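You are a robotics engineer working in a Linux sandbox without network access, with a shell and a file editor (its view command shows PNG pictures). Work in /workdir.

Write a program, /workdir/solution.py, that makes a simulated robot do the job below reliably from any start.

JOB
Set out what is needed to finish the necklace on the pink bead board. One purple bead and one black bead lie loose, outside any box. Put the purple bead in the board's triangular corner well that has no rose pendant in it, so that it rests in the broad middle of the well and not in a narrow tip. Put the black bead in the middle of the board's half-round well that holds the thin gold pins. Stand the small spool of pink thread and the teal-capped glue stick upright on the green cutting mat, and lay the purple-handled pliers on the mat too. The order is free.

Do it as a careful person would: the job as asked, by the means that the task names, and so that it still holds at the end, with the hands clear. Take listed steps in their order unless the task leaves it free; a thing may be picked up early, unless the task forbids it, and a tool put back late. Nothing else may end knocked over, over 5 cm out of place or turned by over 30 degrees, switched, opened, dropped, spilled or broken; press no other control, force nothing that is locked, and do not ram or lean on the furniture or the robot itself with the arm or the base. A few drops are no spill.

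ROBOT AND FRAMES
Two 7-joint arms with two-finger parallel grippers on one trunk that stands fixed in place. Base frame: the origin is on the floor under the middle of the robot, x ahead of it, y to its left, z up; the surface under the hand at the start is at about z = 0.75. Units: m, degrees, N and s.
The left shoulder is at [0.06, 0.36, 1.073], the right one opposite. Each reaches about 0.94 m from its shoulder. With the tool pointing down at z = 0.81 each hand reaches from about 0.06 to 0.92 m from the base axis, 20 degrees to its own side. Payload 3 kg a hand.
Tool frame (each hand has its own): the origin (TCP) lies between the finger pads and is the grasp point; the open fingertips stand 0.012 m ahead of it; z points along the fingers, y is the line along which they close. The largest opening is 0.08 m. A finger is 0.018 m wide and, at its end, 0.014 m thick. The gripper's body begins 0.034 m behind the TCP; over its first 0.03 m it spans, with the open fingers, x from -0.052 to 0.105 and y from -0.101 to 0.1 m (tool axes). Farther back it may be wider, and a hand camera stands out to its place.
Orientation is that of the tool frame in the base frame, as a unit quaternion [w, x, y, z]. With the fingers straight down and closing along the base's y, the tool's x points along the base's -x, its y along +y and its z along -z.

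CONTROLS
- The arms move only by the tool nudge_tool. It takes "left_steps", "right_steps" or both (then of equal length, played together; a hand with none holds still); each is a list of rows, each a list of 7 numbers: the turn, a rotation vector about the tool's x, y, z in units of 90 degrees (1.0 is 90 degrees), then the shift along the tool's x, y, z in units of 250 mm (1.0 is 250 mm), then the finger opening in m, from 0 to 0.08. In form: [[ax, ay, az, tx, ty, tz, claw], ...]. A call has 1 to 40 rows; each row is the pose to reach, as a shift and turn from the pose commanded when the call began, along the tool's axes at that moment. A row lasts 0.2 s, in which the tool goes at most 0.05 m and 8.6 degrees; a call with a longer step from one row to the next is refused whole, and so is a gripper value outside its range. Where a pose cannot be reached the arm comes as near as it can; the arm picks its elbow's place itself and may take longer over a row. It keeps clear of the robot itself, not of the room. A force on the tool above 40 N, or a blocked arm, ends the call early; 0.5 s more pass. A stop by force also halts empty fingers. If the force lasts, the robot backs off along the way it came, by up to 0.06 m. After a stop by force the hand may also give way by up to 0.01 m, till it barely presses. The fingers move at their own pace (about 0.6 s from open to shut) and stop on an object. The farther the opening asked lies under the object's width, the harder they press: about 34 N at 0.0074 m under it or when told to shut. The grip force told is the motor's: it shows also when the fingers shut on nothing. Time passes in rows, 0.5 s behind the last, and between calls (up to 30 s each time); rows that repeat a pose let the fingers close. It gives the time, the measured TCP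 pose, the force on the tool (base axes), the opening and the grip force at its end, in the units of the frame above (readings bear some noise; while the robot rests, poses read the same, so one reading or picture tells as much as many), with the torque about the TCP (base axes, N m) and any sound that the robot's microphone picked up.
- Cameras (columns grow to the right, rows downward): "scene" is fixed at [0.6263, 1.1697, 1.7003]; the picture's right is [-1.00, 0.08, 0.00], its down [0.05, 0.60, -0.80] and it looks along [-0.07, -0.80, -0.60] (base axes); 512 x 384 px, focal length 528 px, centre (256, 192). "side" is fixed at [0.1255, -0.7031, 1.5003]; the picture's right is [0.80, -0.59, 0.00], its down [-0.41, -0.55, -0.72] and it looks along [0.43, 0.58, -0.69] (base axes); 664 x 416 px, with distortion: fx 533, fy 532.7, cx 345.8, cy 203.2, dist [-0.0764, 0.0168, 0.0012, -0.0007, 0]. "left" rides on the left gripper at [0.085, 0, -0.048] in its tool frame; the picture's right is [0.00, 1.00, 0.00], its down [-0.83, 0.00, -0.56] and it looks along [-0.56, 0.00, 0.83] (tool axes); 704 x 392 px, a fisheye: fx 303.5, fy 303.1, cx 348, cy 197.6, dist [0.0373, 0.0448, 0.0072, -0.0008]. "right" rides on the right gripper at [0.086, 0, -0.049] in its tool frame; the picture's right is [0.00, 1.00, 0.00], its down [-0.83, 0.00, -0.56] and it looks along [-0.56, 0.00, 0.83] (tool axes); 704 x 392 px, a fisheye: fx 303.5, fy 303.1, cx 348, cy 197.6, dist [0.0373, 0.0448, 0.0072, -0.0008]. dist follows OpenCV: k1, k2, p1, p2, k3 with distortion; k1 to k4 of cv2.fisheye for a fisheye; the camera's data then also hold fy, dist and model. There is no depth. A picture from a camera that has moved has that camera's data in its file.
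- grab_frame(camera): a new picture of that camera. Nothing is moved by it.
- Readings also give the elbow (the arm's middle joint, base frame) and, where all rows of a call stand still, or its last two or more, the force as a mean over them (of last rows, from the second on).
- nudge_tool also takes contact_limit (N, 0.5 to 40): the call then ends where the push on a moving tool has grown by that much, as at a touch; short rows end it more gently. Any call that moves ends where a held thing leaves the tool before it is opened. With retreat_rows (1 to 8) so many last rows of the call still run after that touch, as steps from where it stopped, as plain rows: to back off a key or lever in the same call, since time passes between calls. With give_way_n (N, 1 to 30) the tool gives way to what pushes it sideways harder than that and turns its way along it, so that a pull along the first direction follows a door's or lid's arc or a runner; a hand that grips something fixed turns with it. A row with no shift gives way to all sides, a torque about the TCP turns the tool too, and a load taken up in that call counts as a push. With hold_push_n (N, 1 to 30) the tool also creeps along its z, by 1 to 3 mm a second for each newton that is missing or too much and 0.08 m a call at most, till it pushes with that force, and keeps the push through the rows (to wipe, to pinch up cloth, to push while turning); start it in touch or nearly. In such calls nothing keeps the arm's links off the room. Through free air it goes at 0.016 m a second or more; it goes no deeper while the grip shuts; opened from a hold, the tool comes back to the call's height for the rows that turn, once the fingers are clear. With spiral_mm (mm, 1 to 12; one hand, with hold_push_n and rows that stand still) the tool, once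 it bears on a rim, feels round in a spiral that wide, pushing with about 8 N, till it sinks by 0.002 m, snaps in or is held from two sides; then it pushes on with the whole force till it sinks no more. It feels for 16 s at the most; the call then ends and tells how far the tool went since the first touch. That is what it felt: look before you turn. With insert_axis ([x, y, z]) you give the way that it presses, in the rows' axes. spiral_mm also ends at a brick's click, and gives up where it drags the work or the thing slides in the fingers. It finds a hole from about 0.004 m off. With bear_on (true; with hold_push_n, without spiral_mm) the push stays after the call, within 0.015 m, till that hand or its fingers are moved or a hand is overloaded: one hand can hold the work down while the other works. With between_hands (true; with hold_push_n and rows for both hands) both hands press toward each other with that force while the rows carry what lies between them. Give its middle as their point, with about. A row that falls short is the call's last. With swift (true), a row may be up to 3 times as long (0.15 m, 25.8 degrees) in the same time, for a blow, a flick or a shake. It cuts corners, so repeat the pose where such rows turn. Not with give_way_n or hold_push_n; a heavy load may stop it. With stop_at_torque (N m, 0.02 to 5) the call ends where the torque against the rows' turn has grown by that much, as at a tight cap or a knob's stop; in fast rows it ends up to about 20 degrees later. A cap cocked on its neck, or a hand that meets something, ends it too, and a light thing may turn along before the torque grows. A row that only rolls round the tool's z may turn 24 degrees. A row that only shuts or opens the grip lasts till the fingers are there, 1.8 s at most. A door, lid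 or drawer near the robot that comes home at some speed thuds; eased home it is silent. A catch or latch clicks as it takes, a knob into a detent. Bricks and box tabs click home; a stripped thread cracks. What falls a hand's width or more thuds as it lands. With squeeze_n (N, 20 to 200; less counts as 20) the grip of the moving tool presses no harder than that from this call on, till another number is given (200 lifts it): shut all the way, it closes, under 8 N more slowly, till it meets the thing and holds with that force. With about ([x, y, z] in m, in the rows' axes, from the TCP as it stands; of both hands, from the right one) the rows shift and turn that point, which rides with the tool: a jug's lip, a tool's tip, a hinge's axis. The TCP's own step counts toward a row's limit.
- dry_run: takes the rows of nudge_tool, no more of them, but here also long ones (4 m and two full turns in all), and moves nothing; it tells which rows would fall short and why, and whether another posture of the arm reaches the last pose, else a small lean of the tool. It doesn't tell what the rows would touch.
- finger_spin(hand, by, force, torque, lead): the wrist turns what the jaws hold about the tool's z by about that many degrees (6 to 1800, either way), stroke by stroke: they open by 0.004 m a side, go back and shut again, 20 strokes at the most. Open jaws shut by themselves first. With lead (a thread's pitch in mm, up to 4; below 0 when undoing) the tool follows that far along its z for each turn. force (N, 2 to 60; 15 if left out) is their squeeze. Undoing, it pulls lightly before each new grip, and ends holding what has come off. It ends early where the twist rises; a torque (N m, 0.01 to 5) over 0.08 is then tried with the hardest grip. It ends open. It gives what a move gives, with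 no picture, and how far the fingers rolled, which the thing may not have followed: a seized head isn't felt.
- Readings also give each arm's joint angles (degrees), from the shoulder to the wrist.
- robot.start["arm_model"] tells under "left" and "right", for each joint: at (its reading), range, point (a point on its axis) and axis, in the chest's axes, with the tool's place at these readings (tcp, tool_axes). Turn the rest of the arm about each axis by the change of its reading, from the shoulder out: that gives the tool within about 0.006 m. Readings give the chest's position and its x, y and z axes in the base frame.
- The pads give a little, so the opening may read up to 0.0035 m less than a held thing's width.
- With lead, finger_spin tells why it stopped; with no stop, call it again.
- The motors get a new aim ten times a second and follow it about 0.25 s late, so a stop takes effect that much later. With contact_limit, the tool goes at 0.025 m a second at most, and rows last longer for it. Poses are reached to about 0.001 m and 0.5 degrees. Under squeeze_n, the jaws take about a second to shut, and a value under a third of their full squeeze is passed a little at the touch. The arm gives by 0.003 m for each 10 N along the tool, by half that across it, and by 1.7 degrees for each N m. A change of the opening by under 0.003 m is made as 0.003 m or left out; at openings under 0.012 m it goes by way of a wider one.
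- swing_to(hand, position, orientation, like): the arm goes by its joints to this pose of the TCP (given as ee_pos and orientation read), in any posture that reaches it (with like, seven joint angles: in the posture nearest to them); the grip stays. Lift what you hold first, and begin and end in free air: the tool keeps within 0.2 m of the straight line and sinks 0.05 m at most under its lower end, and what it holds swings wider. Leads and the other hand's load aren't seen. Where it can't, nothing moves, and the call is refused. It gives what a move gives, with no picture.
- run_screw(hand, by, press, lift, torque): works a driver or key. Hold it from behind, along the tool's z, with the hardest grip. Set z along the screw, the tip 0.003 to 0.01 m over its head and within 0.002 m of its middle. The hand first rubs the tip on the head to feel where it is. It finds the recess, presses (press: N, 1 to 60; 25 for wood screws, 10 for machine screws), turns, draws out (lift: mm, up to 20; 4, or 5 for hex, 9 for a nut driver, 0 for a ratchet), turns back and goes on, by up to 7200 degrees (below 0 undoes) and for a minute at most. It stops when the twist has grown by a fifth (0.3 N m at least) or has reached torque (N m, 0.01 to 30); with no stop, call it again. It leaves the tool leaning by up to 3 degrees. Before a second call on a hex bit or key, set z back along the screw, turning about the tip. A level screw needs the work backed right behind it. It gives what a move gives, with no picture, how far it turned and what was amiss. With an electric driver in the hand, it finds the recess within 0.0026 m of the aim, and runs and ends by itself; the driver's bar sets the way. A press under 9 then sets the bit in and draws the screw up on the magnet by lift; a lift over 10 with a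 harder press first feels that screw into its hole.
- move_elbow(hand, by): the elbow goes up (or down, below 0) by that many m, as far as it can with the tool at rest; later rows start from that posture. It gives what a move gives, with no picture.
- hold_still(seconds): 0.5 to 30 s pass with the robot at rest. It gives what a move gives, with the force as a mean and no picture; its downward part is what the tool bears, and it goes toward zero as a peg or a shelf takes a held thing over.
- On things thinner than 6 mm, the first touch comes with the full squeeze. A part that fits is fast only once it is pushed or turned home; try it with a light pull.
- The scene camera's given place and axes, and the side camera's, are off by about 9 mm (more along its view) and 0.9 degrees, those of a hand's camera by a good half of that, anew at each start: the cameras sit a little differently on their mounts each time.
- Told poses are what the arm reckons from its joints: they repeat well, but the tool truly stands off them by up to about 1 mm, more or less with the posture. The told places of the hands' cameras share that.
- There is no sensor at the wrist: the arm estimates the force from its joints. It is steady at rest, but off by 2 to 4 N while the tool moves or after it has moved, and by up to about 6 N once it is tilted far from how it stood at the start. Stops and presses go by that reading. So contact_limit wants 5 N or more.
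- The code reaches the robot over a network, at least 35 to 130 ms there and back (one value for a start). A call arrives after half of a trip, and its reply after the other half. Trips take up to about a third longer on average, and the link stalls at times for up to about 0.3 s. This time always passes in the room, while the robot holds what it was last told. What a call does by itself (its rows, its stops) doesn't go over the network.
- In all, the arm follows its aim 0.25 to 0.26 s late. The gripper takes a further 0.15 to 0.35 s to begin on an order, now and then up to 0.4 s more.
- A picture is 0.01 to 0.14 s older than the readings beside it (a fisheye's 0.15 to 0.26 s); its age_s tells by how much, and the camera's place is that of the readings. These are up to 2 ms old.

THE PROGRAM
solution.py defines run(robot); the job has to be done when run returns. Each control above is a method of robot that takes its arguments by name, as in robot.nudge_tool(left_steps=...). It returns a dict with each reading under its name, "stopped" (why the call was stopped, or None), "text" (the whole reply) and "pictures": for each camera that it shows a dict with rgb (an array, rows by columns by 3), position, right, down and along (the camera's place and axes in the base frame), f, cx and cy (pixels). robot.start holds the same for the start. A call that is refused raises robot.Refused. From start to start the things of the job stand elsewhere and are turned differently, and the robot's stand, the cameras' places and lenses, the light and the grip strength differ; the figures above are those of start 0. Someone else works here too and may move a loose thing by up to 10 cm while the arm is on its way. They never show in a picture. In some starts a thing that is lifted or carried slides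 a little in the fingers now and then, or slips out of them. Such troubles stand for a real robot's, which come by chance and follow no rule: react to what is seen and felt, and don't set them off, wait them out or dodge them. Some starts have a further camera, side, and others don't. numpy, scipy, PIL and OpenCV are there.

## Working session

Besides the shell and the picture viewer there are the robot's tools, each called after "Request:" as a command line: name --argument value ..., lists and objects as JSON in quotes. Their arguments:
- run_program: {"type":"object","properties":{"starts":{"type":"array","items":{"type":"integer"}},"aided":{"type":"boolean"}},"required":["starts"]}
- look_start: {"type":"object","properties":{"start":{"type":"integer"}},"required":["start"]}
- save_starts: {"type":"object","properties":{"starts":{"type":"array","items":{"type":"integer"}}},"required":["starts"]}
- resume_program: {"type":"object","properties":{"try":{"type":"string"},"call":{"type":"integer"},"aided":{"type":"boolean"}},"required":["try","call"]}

Start 0 reads:
clock: 0.0
left_ee_pos: [0.5437, 0.2787, 1.0327]
left_orientation: [0.0, 0.0, 1.0, 0.0]
left_ft_force: [0.0, 0.0, 0.0]
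left_wrist_torque: [0.0, 0.0, 0.0]
left_grip_width: 0.0799
left_gripper_force: 0.1
left_joint angles: [5.3, -7.2, 4.2, 132.9, 0.7, 54.3, 9.0]
left_elbow: [0.1013, 0.3499, 1.397]
right_ee_pos: [0.6165, -0.2437, 0.9773]
right_orientation: [0.0, 0.0, 1.0, 0.0]
right_ft_force: [0.0, 0.0, 0.0]
right_wrist_torque: [0.0, 0.0, 0.0]
right_grip_width: 0.0799
right_gripper_force: 0.1
right_joint angles: [7.2, 9.8, 4.8, 120.7, -1.1, 49.6, 12.6]
right_elbow: [0.1929, -0.336, 1.3701]
chest position: [-0.0001, 0.0001, 1.073]
chest axes: [[1.0, -0.0002, 0.0], [0.0002, 1.0, 0.0], [0.0, 0.0, 1.0]]
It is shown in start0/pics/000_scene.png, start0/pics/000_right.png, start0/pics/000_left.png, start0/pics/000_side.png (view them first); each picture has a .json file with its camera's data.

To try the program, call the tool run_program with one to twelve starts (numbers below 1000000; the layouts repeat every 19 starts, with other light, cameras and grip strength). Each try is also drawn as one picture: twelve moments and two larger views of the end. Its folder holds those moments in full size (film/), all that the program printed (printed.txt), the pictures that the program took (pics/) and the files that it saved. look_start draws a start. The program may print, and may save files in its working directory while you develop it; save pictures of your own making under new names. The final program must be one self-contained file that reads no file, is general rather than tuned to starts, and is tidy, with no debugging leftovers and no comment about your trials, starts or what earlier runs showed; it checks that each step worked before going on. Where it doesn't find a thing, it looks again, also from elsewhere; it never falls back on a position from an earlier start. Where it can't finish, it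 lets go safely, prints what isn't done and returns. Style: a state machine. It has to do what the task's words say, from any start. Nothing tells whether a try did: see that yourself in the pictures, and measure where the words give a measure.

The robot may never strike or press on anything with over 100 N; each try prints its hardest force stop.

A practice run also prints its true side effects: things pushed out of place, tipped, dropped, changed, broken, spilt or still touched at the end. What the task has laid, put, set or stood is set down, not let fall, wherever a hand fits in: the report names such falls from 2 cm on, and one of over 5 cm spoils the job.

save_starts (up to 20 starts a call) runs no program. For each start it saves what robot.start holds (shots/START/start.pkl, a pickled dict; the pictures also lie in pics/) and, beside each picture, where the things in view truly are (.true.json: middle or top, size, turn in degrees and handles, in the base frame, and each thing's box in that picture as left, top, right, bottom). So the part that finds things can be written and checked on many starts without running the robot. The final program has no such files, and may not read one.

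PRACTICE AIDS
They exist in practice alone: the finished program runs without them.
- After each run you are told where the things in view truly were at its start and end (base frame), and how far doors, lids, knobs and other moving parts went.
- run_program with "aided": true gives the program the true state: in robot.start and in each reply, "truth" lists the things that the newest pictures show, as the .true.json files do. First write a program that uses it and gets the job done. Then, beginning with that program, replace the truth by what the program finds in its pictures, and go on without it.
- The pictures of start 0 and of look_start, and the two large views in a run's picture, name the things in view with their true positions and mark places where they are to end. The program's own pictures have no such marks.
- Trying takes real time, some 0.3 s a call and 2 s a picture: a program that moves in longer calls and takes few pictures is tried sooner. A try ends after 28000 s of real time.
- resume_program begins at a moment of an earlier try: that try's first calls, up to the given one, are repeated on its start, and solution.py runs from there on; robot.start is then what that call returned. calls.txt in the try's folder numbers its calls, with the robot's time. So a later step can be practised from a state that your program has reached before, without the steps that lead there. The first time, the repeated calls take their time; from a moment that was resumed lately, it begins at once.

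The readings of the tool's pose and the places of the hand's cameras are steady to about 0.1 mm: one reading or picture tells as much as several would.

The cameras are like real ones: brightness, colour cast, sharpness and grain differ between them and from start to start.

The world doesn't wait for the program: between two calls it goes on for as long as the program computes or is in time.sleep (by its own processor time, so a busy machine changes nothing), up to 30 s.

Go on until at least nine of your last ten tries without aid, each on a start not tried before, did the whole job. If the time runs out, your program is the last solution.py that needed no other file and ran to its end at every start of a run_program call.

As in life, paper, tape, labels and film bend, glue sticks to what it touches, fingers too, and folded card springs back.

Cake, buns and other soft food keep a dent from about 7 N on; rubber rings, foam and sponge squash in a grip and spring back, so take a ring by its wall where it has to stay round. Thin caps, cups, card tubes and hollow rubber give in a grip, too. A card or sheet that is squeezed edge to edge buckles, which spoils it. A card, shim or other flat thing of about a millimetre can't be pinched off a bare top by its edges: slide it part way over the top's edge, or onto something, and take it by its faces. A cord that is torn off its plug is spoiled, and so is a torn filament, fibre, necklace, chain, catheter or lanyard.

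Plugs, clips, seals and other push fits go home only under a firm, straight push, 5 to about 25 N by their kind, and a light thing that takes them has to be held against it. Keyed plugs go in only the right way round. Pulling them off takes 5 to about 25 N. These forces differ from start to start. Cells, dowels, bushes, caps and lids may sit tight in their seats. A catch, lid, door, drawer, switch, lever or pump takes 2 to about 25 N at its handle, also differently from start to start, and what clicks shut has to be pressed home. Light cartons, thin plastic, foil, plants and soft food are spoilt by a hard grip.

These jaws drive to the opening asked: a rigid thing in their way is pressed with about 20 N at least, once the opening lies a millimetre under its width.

```bash
cd /workdir; ls -laR . | head -50; cat start0/pics/*.json; nproc; free -g; python3 -c "import numpy, scipy, cv2, PIL; print(numpy.__version__, scipy.__version__, cv2.__version__, PIL.__version__)"; python3 --version; pip list 2>/dev/null
```

```text
.:
total 16
drwxr-xr-x  4 agent agent 4096 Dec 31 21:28 .
drwxr-xr-x 22 root  root  4096 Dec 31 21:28 ..
drwxr-xr-x  2 agent agent 4096 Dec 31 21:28 pics
drwxr-xr-x  3 agent agent 4096 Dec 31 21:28 start0

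./pics:
total 8
drwxr-xr-x 2 agent agent 4096 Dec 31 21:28 .
drwxr-xr-x 4 agent agent 4096 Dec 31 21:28 ..

./start0:
total 12
drwxr-xr-x 3 agent agent 4096 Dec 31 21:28 .
drwxr-xr-x 4 agent agent 4096 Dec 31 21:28 ..
drwxr-xr-x 2 agent agent 4096 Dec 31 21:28 pics

./start0/pics:
total 1516
drwxr-xr-x 2 agent agent   4096 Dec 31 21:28 .
drwxr-xr-x 3 agent agent   4096 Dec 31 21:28 ..
-rw-r--r-- 1 agent agent    269 Jan  1  1970 000_left.json
-rw-r--r-- 1 agent agent 387741 Jan  1  1970 000_left.png
-rw-r--r-- 1 agent agent    271 Jan  1  1970 000_right.json
-rw-r--r-- 1 agent agent 385498 Jan  1  1970 000_right.png
-rw-r--r-- 1 agent agent    198 Jan  1  1970 000_scene.json
-rw-r--r-- 1 agent agent 332637 Jan  1  1970 000_scene.png
-rw-r--r-- 1 agent agent    277 Jan  1  1970 000_side.json
-rw-r--r-- 1 agent agent 411420 Jan  1  1970 000_side.png
{"position": [0.4575, 0.2796, 1.0811], "right": [0.0004, 1.0, -0.0006], "down": [0.8269, 0.0, 0.5624], "along": [0.5624, -0.0008, -0.8269], "f": 303.5, "cx": 348.0, "cy": 197.6, "fy": 303.1, "dist": [0.0373, 0.0448, 0.0072, -0.0008], "model": "fisheye", "age_s": 0.232}{"position": [0.5298, -0.2443, 1.0263], "right": [0.0005, 1.0, -0.0008], "down": [0.827, 0.0001, 0.5621], "along": [0.5621, -0.0009, -0.827], "f": 303.5, "cx": 348.0, "cy": 197.6, "fy": 303.1, "dist": [0.0373, 0.0448, 0.0072, -0.0008], "model": "fisheye", "age_s": 0.209}{"position": [0.6263, 1.1697, 1.7003], "right": [-0.9966, 0.0827, 0.0], "down": [0.0496, 0.5976, -0.8003], "along": [-0.0662, -0.7975, -0.5996], "f": 527.5, "cx": 256.0, "cy": 192.0, "age_s": 0.027}{"position": [0.1255, -0.7031, 1.5003], "right": [0.8039, -0.5947, 0.0], "down": [-0.4103, -0.5547, -0.7239], "along": [0.4305, 0.582, -0.6899], "f": 533.0, "cx": 345.8, "cy": 203.2, "fy": 532.7, "dist":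 [-0.0764, 0.0168, 0.0012, -0.0007, 0], "model": "radial", "age_s": 0.038}2
               total        used        free      shared  buff/cache   available
Mem:               3           0           3           0           0           3
Swap:              0           0           0
2.3.5 1.16.1 4.12.0 12.3.0
Python 3.13.15
```

View /workdir/start0/pics/000_scene.png

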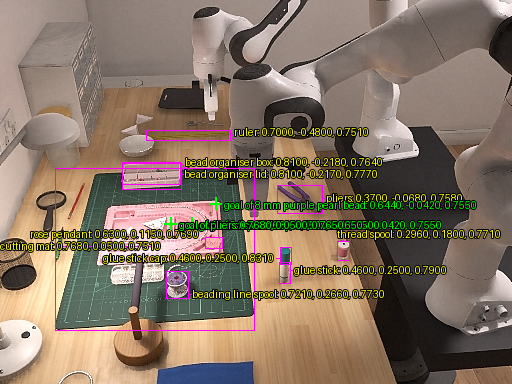

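View /workdir/start0/pics/000_right.png

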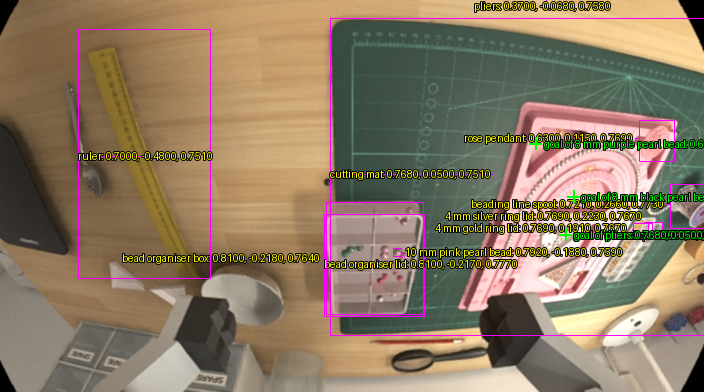

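View /workdir/start0/pics/000_left.png

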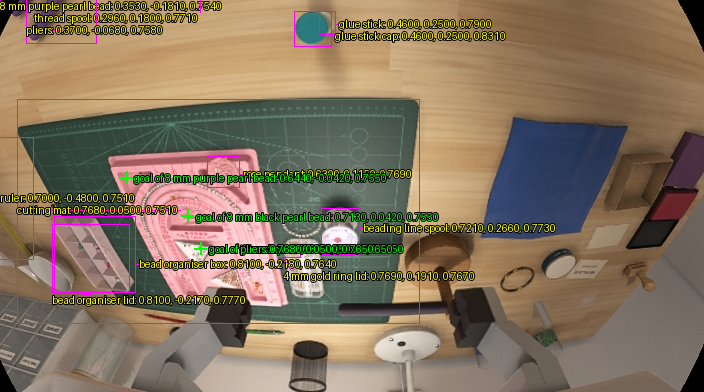

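View /workdir/start0/pics/000_side.png

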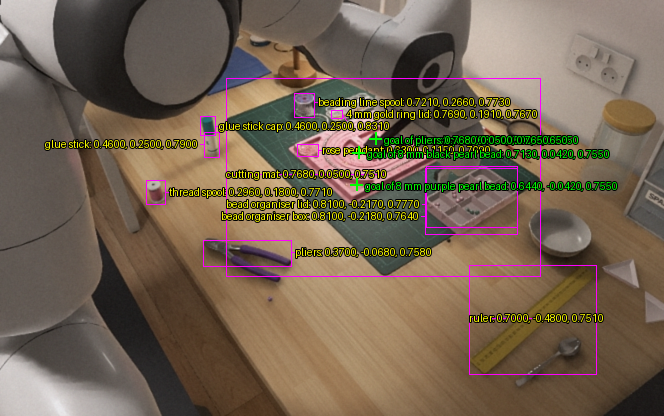

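Request:
save_starts --starts '[0,1,2,3,4,5,6,7,8,9,10,11,12,13,14,15,16,17,18]'

```text
shots/0: start.pkl, pics/000_scene.true.json, pics/000_right.true.json, pics/000_left.true.json, pics/000_side.true.json
shots/1: start.pkl, pics/000_scene.true.json, pics/000_right.true.json, pics/000_left.true.json, pics/000_side.true.json
shots/2: start.pkl, pics/000_scene.true.json, pics/000_right.true.json, pics/000_left.true.json, pics/000_side.true.json
shots/3: start.pkl, pics/000_scene.true.json, pics/000_right.true.json, pics/000_left.true.json, pics/000_side.true.json
shots/4: start.pkl, pics/000_scene.true.json, pics/000_right.true.json, pics/000_left.true.json, pics/000_side.true.json
shots/5: start.pkl, pics/000_scene.true.json, pics/000_right.true.json, pics/000_left.true.json, pics/000_side.true.json
shots/6: start.pkl, pics/000_scene.true.json, pics/000_right.true.json, pics/000_left.true.json, pics/000_side.true.json
shots/7: start.pkl, pics/000_scene.true.json, pics/000_right.true.json, pics/000_left.true.json, pics/000_side.true.json
shots/8: start.pkl, pics/000_scene.true.json, pics/000_right.true.json, pics/000_left.true.json, pics/000_side.true.json
shots/9: start.pkl, pics/000_scene.true.json, pics/000_right.true.json, pics/000_left.true.json, pics/000_side.true.json
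shots/10: start.pkl, pics/000_scene.true.json, pics/000_right.true.json, pics/000_left.true.json, pics/000_side.true.json
shots/11: start.pkl, pics/000_scene.true.json, pics/000_right.true.json, pics/000_left.true.json, pics/000_side.true.json
shots/12: start.pkl, pics/000_scene.true.json, pics/000_right.true.json, pics/000_left.true.json, pics/000_side.true.json
shots/13: start.pkl, pics/000_scene.true.json, pics/000_right.true.json, pics/000_left.true.json, pics/000_side.true.json
shots/14: start.pkl, pics/000_scene.true.json, pics/000_right.true.json, pics/000_left.true.json, pics/000_side.true.json
shots/15: start.pkl, pics/000_scene.true.json, pics/000_right.true.json, pics/000_left.true.json, pics/000_side.true.json
shots/16: start.pkl, pics/000_scene.true.json, pics/000_right.true.json, pics/000_left.true.json, pics/000_side.true.json
shots/17: start.pkl, pics/000_scene.true.json, pics/000_right.true.json, pics/000_left.true.json, pics/000_side.true.json
shots/18: start.pkl, pics/000_scene.true.json, pics/000_right.true.json, pics/000_left.true.json, pics/000_side.true.json
```

```bash
cd /workdir; ls shots/0 shots/0/pics; cat shots/0/pics/000_scene.true.json; echo; cat shots/0/pics/000_right.true.json; echo; python3 -c "
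import pickle
d=pickle.load(open('shots/0/start.pkl','rb'))
for k,v in d.items():
    if k=='pictures':
        for c,p in v.items():
            print(c,{a:(b if a!='rgb' else b.shape) for a,b in p.items()})
    else: print(k,':',v)
"
```

```text
shots/0:
pics
start.pkl

shots/0/pics:
000_left.json
000_left.png
000_left.true.json
000_right.json
000_right.png
000_right.true.json
000_scene.json
000_scene.png
000_scene.true.json
000_side.json
000_side.png
000_side.true.json
{"time_s": 0.0, "things": [{"name": "8 mm purple pearl bead", "centre": [0.353, -0.181, 0.754], "size": [0.008, 0.008, 0.008], "yaw": -4.0, "tilt": 0, "foot_top_z": [0.75, 0.758]}, {"name": "bead board corner well", "top": [0.644, -0.042, 0.755], "size": [0.022, 0.022], "yaw": -90.0}, {"name": "bead board pin well", "top": [0.713, 0.042, 0.755], "size": [0.06, 0.03], "yaw": -90.0}, {"name": "thread spool", "centre": [0.296, 0.18, 0.771], "size": [0.028, 0.028, 0.043], "yaw": 97.0, "tilt": 0, "foot_top_z": [0.75, 0.793], "box": [337, 241, 349, 260]}, {"name": "cutting mat", "centre": [0.768, 0.05, 0.751], "size": [0.62, 0.45, 0.003], "yaw": -90.0, "tilt": 0, "foot_top_z": [0.75, 0.753], "box": [55, 168, 254, 330]}, {"name": "glue stick", "centre": [0.46, 0.25, 0.79], "size": [0.025, 0.024, 0.081], "yaw": -90.0, "tilt": 0, "foot_top_z": [0.75, 0.831], "box": [279, 262, 290, 283]}, {"name": "pliers", "centre": [0.37, -0.068, 0.758], "size": [0.173, 0.04, 0.016], "yaw": 119.0, "tilt": 1, "foot_top_z": [0.748, 0.767], "handles": [[0.383, -0.106, 0.757]], "box": [277, 185, 322, 213]}, {"name": "glue stick cap", "centre": [0.46, 0.25, 0.831], "size": [0.025, 0.025, 0.033], "yaw": -90.0, "tilt": 0, "foot_top_z": [0.814, 0.847], "box": [280, 247, 291, 264]}, {"name": "bead organiser lid", "centre": [0.81, -0.217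, 0.777], "handles": [[0.81, -0.167, 0.772]], "moves": "turns", "axis": [1.0, 0.01, 0.0], "pivot": [0.811, -0.27, 0.775], "now": -0.0, "shut_open": [0.0, 110.0], "box": [122, 162, 180, 184]}, {"name": "10 mm pink pearl bead", "centre": [0.792, -0.188, 0.759], "size": [0.01, 0.01, 0.01], "yaw": -43.0, "tilt": 88, "foot_top_z": [0.752, 0.767]}, {"name": "bead organiser box", "centre": [0.81, -0.218, 0.764], "size": [0.1, 0.175, 0.022], "yaw": -89.0, "tilt": 0, "foot_top_z": [0.753, 0.775], "box": [122, 163, 181, 189]}, {"name": "beading line spool", "centre": [0.721, 0.266, 0.773], "size": [0.049, 0.049, 0.04], "yaw": -90.0, "tilt": 0, "foot_top_z": [0.753, 0.793], "box": [166, 271, 188, 298]}, {"name": "rose pendant", "centre": [0.63, 0.115, 0.769], "size": [0.044, 0.047, 0.007], "yaw": -90.0, "tilt": 0, "foot_top_z": [0.766, 0.773], "box": [205, 237, 222, 248]}, {"name": "ruler", "centre": [0.7, -0.48, 0.751], "size": [0.312, 0.034, 0.003], "yaw": 2.0, "tilt": 0, "foot_top_z": [0.75, 0.753], "box": [146, 130, 230, 140]}, {"name": "4 mm silver ring lid", "centre": [0.769, 0.223, 0.767], "handles": [[0.771, 0.234, 0.765]], "moves": "turns", "axis": [1.0, 0.01, 0.0], "pivot": [0.768, 0.211, 0.767], "now": -0.0, "shut_open": [0.0, 105.0]}, {"name": "4 mm gold ring lid", "centre": [0.769, 0.191, 0.767], "handles": [[0.772, 0.18, 0.765]], "moves": "turns", "axis": [-1.0, -0.01, 0.0], "pivot": [0.768, 0.203, 0.767], "now": -0.0, "shut_open": [0.0, 105.0]}]}
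{"time_s": 0.0, "things": [{"name": "8 mm purple pearl bead", "centre": [0.353, -0.181, 0.754], "size": [0.008, 0.008, 0.008], "yaw": -4.0, "tilt": 0, "foot_top_z": [0.75, 0.758]}, {"name": "bead board corner well", "top": [0.644, -0.042, 0.755], "size": [0.022, 0.022], "yaw": -90.0}, {"name": "bead board pin well", "top": [0.713, 0.042, 0.755], "size": [0.06, 0.03], "yaw": -90.0}, {"name": "thread spool", "centre": [0.296, 0.18, 0.771], "size": [0.028, 0.028, 0.043], "yaw": 97.0, "tilt": 0, "foot_top_z": [0.75, 0.793]}, {"name": "cutting mat", "centre": [0.768, 0.05, 0.751], "size": [0.62, 0.45, 0.003], "yaw": -90.0, "tilt": 0, "foot_top_z": [0.75, 0.753], "box": [330, 18, 734, 335]}, {"name": "glue stick", "centre": [0.46, 0.25, 0.79], "size": [0.025, 0.024, 0.081], "yaw": -90.0, "tilt": 0, "foot_top_z": [0.75, 0.831]}, {"name": "pliers", "centre": [0.37, -0.068, 0.758], "size": [0.173, 0.04, 0.016], "yaw": 119.0, "tilt": 1, "foot_top_z": [0.748, 0.767], "handles": [[0.383, -0.106, 0.757]], "box": [474, -182, 618, -83]}, {"name": "glue stick cap", "centre": [0.46, 0.25, 0.831], "size": [0.025, 0.025, 0.033], "yaw": -90.0, "tilt": 0, "foot_top_z": [0.814, 0.847]}, {"name": "bead organiser lid", "centre": [0.81, -0.217, 0.777], "handles": [[0.81, -0.167, 0.772]], "moves": "turns", "axis": [1.0, 0.01, 0.0], "pivot": [0.811, -0.27, 0.775], "now": -0.0, "shut_open": [0.0, 110.0], "box": [324, 214, 424, 316]}, {"name": "10 mm pink pearl bead", "centre": [0.792, -0.188, 0.759], "size": [0.01, 0.01, 0.01], "yaw": -43.0, "tilt": 88, "foot_top_z": [0.752, 0.767], "box": [393, 248, 401, 256]}, {"name": "bead organiser box", "centre": [0.81, -0.218, 0.764], "size": [0.1, 0.175, 0.022], "yaw": -89.0, "tilt": 0, "foot_top_z": [0.753, 0.775], "box": [326, 202, 423, 314]}, {"name": "beading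 line spool", "centre": [0.721, 0.266, 0.773], "size": [0.049, 0.049, 0.04], "yaw": -90.0, "tilt": 0, "foot_top_z": [0.753, 0.793], "box": [670, 184, 716, 228]}, {"name": "rose pendant", "centre": [0.63, 0.115, 0.769], "size": [0.044, 0.047, 0.007], "yaw": -90.0, "tilt": 0, "foot_top_z": [0.766, 0.773], "box": [639, 120, 674, 161]}, {"name": "ruler", "centre": [0.7, -0.48, 0.751], "size": [0.312, 0.034, 0.003], "yaw": 2.0, "tilt": 0, "foot_top_z": [0.75, 0.753], "box": [78, 29, 210, 278]}, {"name": "4 mm silver ring lid", "centre": [0.769, 0.223, 0.767], "handles": [[0.771, 0.234, 0.765]], "moves": "turns", "axis": [1.0, 0.01, 0.0], "pivot": [0.768, 0.211, 0.767], "now": -0.0, "shut_open": [0.0, 105.0], "box": [648, 222, 662, 236]}, {"name": "4 mm gold ring lid", "centre": [0.769, 0.191, 0.767], "handles": [[0.772, 0.18, 0.765]], "moves": "turns", "axis": [-1.0, -0.01, 0.0], "pivot": [0.768, 0.203, 0.767], "now": -0.0, "shut_open": [0.0, 105.0], "box": [633, 223, 652, 237]}]}
stopped : None
text : clock: 0.0
left_ee_pos: [0.5437, 0.2787, 1.0327]
left_orientation: [0.0, 0.0, 1.0, 0.0]
left_ft_force: [0.0, 0.0, 0.0]
left_wrist_torque: [0.0, 0.0, 0.0]
left_grip_width: 0.0799
left_gripper_force: 0.1
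left_joint angles: [5.3, -7.2, 4.2, 132.9, 0.7, 54.3, 9.0]
left_elbow: [0.1013, 0.3499, 1.397]
right_ee_pos: [0.6165, -0.2437, 0.9773]
right_orientation: [0.0, 0.0, 1.0, 0.0]
right_ft_force: [0.0, 0.0, 0.0]
right_wrist_torque: [0.0, 0.0, 0.0]
right_grip_width: 0.0799
right_gripper_force: 0.1
right_joint angles: [7.2, 9.8, 4.8, 120.7, -1.1, 49.6, 12.6]
right_elbow: [0.1929, -0.336, 1.3701]
chest position: [-0.0001, 0.0001, 1.073]
chest axes: [[1.0, -0.0002, 0.0], [0.0002, 1.0, 0.0], [0.0, 0.0, 1.0]]
clock : 0.0
left_ee_pos : [0.5437, 0.2787, 1.0327]
left_orientation : [0.0, 0.0, 1.0, 0.0]
left_ft_force : [0.0, 0.0, 0.0]
left_wrist_torque : [0.0, 0.0, 0.0]
left_grip_width : 0.0799
left_gripper_force : 0.1
left_joint angles : [5.3, -7.2, 4.2, 132.9, 0.7, 54.3, 9.0]
left_elbow : [0.1013, 0.3499, 1.397]
right_ee_pos : [0.6165, -0.2437, 0.9773]
right_orientation : [0.0, 0.0, 1.0, 0.0]
right_ft_force : [0.0, 0.0, 0.0]
right_wrist_torque : [0.0, 0.0, 0.0]
right_grip_width : 0.0799
right_gripper_force : 0.1
right_joint angles : [7.2, 9.8, 4.8, 120.7, -1.1, 49.6, 12.6]
right_elbow : [0.1929, -0.336, 1.3701]
chest position : [-0.0001, 0.0001, 1.073]
chest axes : [[1.0, -0.0002, 0.0], [0.0002, 1.0, 0.0], [0.0, 0.0, 1.0]]
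scene {'position': array([0.6263, 1.1697, 1.7003]), 'right': array([-0.9966,  0.0827,  0.    ]), 'down': array([ 0.0496,  0.5976, -0.8003]), 'along': array([-0.0662, -0.7975, -0.5996]), 'f': 527.5, 'cx': 256.0, 'cy': 192.0, 'age_s': 0.027, 'rgb': (384, 512, 3)}
right {'position': array([ 0.5298, -0.2443,  1.0263]), 'right': array([ 5.e-04,  1.e+00, -8.e-04]), 'down': array([8.270e-01, 1.000e-04, 5.621e-01]), 'along': array([ 0.5621, -0.0009, -0.827 ]), 'f': 303.5, 'cx': 348.0, 'cy': 197.6, 'fy': 303.1, 'dist': array([ 0.0373,  0.0448,  0.0072, -0.0008]), 'model': 'fisheye', 'age_s': 0.209, 'rgb': (392, 704, 3)}
left {'position': array([0.4575, 0.2796, 1.0811]), 'right': array([ 4.e-04,  1.e+00, -6.e-04]), 'down': array([0.8269, 0.    , 0.5624]), 'along': array([ 5.624e-01, -8.000e-04, -8.269e-01]), 'f': 303.5, 'cx': 348.0, 'cy': 197.6, 'fy': 303.1, 'dist': array([ 0.0373,  0.0448,  0.0072, -0.0008]), 'model': 'fisheye', 'age_s': 0.232, 'rgb': (392, 704, 3)}
side {'position': array([ 0.1255, -0.7031,  1.5003]), 'right': array([ 0.8039, -0.5947,  0.    ]), 'down': array([-0.4103, -0.5547, -0.7239]), 'along': array([ 0.4305,  0.582 , -0.6899]), 'f': 533.0, 'cx': 345.8, 'cy': 203.2, 'fy': 532.7, 'dist': array([-0.0764,  0.0168,  0.0012, -0.0007,  0.    ]), 'model': 'radial', 'age_s': 0.038, 'rgb': (416, 664, 3)}
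arm_model : {'left': {'at': [5.26, -7.22, 4.17, 132.91, 0.66, 54.27, 9.04], 'range': [[-164.0, 164.0], [-99.0, 99.0], [-164.0, 164.0], [6.0, 174.0], [-164.0, 164.0], [-33.0, 179.0], [-209.0, 119.0]], 'point': [[0.06, 0.36, 0.0], [0.06, 0.36, 0.0], [0.0205, 0.3636, 0.3135], [0.1012, 0.3502, 0.3238], [0.4566, 0.2928, 0.1667], [0.4566, 0.2928, 0.1667], [0.5435, 0.279, 0.0597]], 'axis': [[0.0, 0.0, -1.0], [0.0917, 0.9958, 0.0], [0.1251, -0.0115, -0.9921], [0.1632, 0.9865, 0.0091], [-0.802, 0.1273, 0.5837], [0.1566, 0.9877, -0.0002], [-0.0004, 0.0002, 1.0]], 'slides': [False, False, False, False, False, False, False], 'tcp': [0.5436, 0.279, -0.0403], 'tool_axes': [[-1.0, -0.0005, -0.0004], [-0.0005, 1.0, -0.0002], [0.0004, -0.0002, -1.0]]}, 'right': {'at': [7.18, 9.78, 4.76, 120.69, -1.07, 49.55, 12.56], 'range': [[-164.0, 164.0], [-99.0, 99.0], [-164.0, 164.0], [6.0, 174.0], [-164.0, 164.0], [-33.0, 179.0], [-209.0, 119.0]], 'point': [[0.06, -0.36, 0.0], [0.06, -0.36, 0.0], [0.1133, -0.3533, 0.3114], [0.1928, -0.3364, 0.2974], [0.5306, -0.2626, 0.1112], [0.5306, -0.2626, 0.1112], [0.6166, -0.2435, 0.0042]], 'axis': [[0.0, 0.0, 1.0], [-0.1251, 0.9921, 0.0], [0.1686, 0.0213, 0.9855], [-0.2057, 0.9785, 0.0141], [0.743, 0.1655, -0.6486], [-0.2176, 0.976, -0.0002], [0.0003, -0.0001, -1.0]], 'slides': [False, False, False, False, False, False, False], 'tcp': [0.6166, -0.2435, -0.0958], 'tool_axes': [[-1.0, -0.0001, -0.0003], [-0.0001, 1.0, -0.0001], [0.0003, -0.0001, -1.0]]}}
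```

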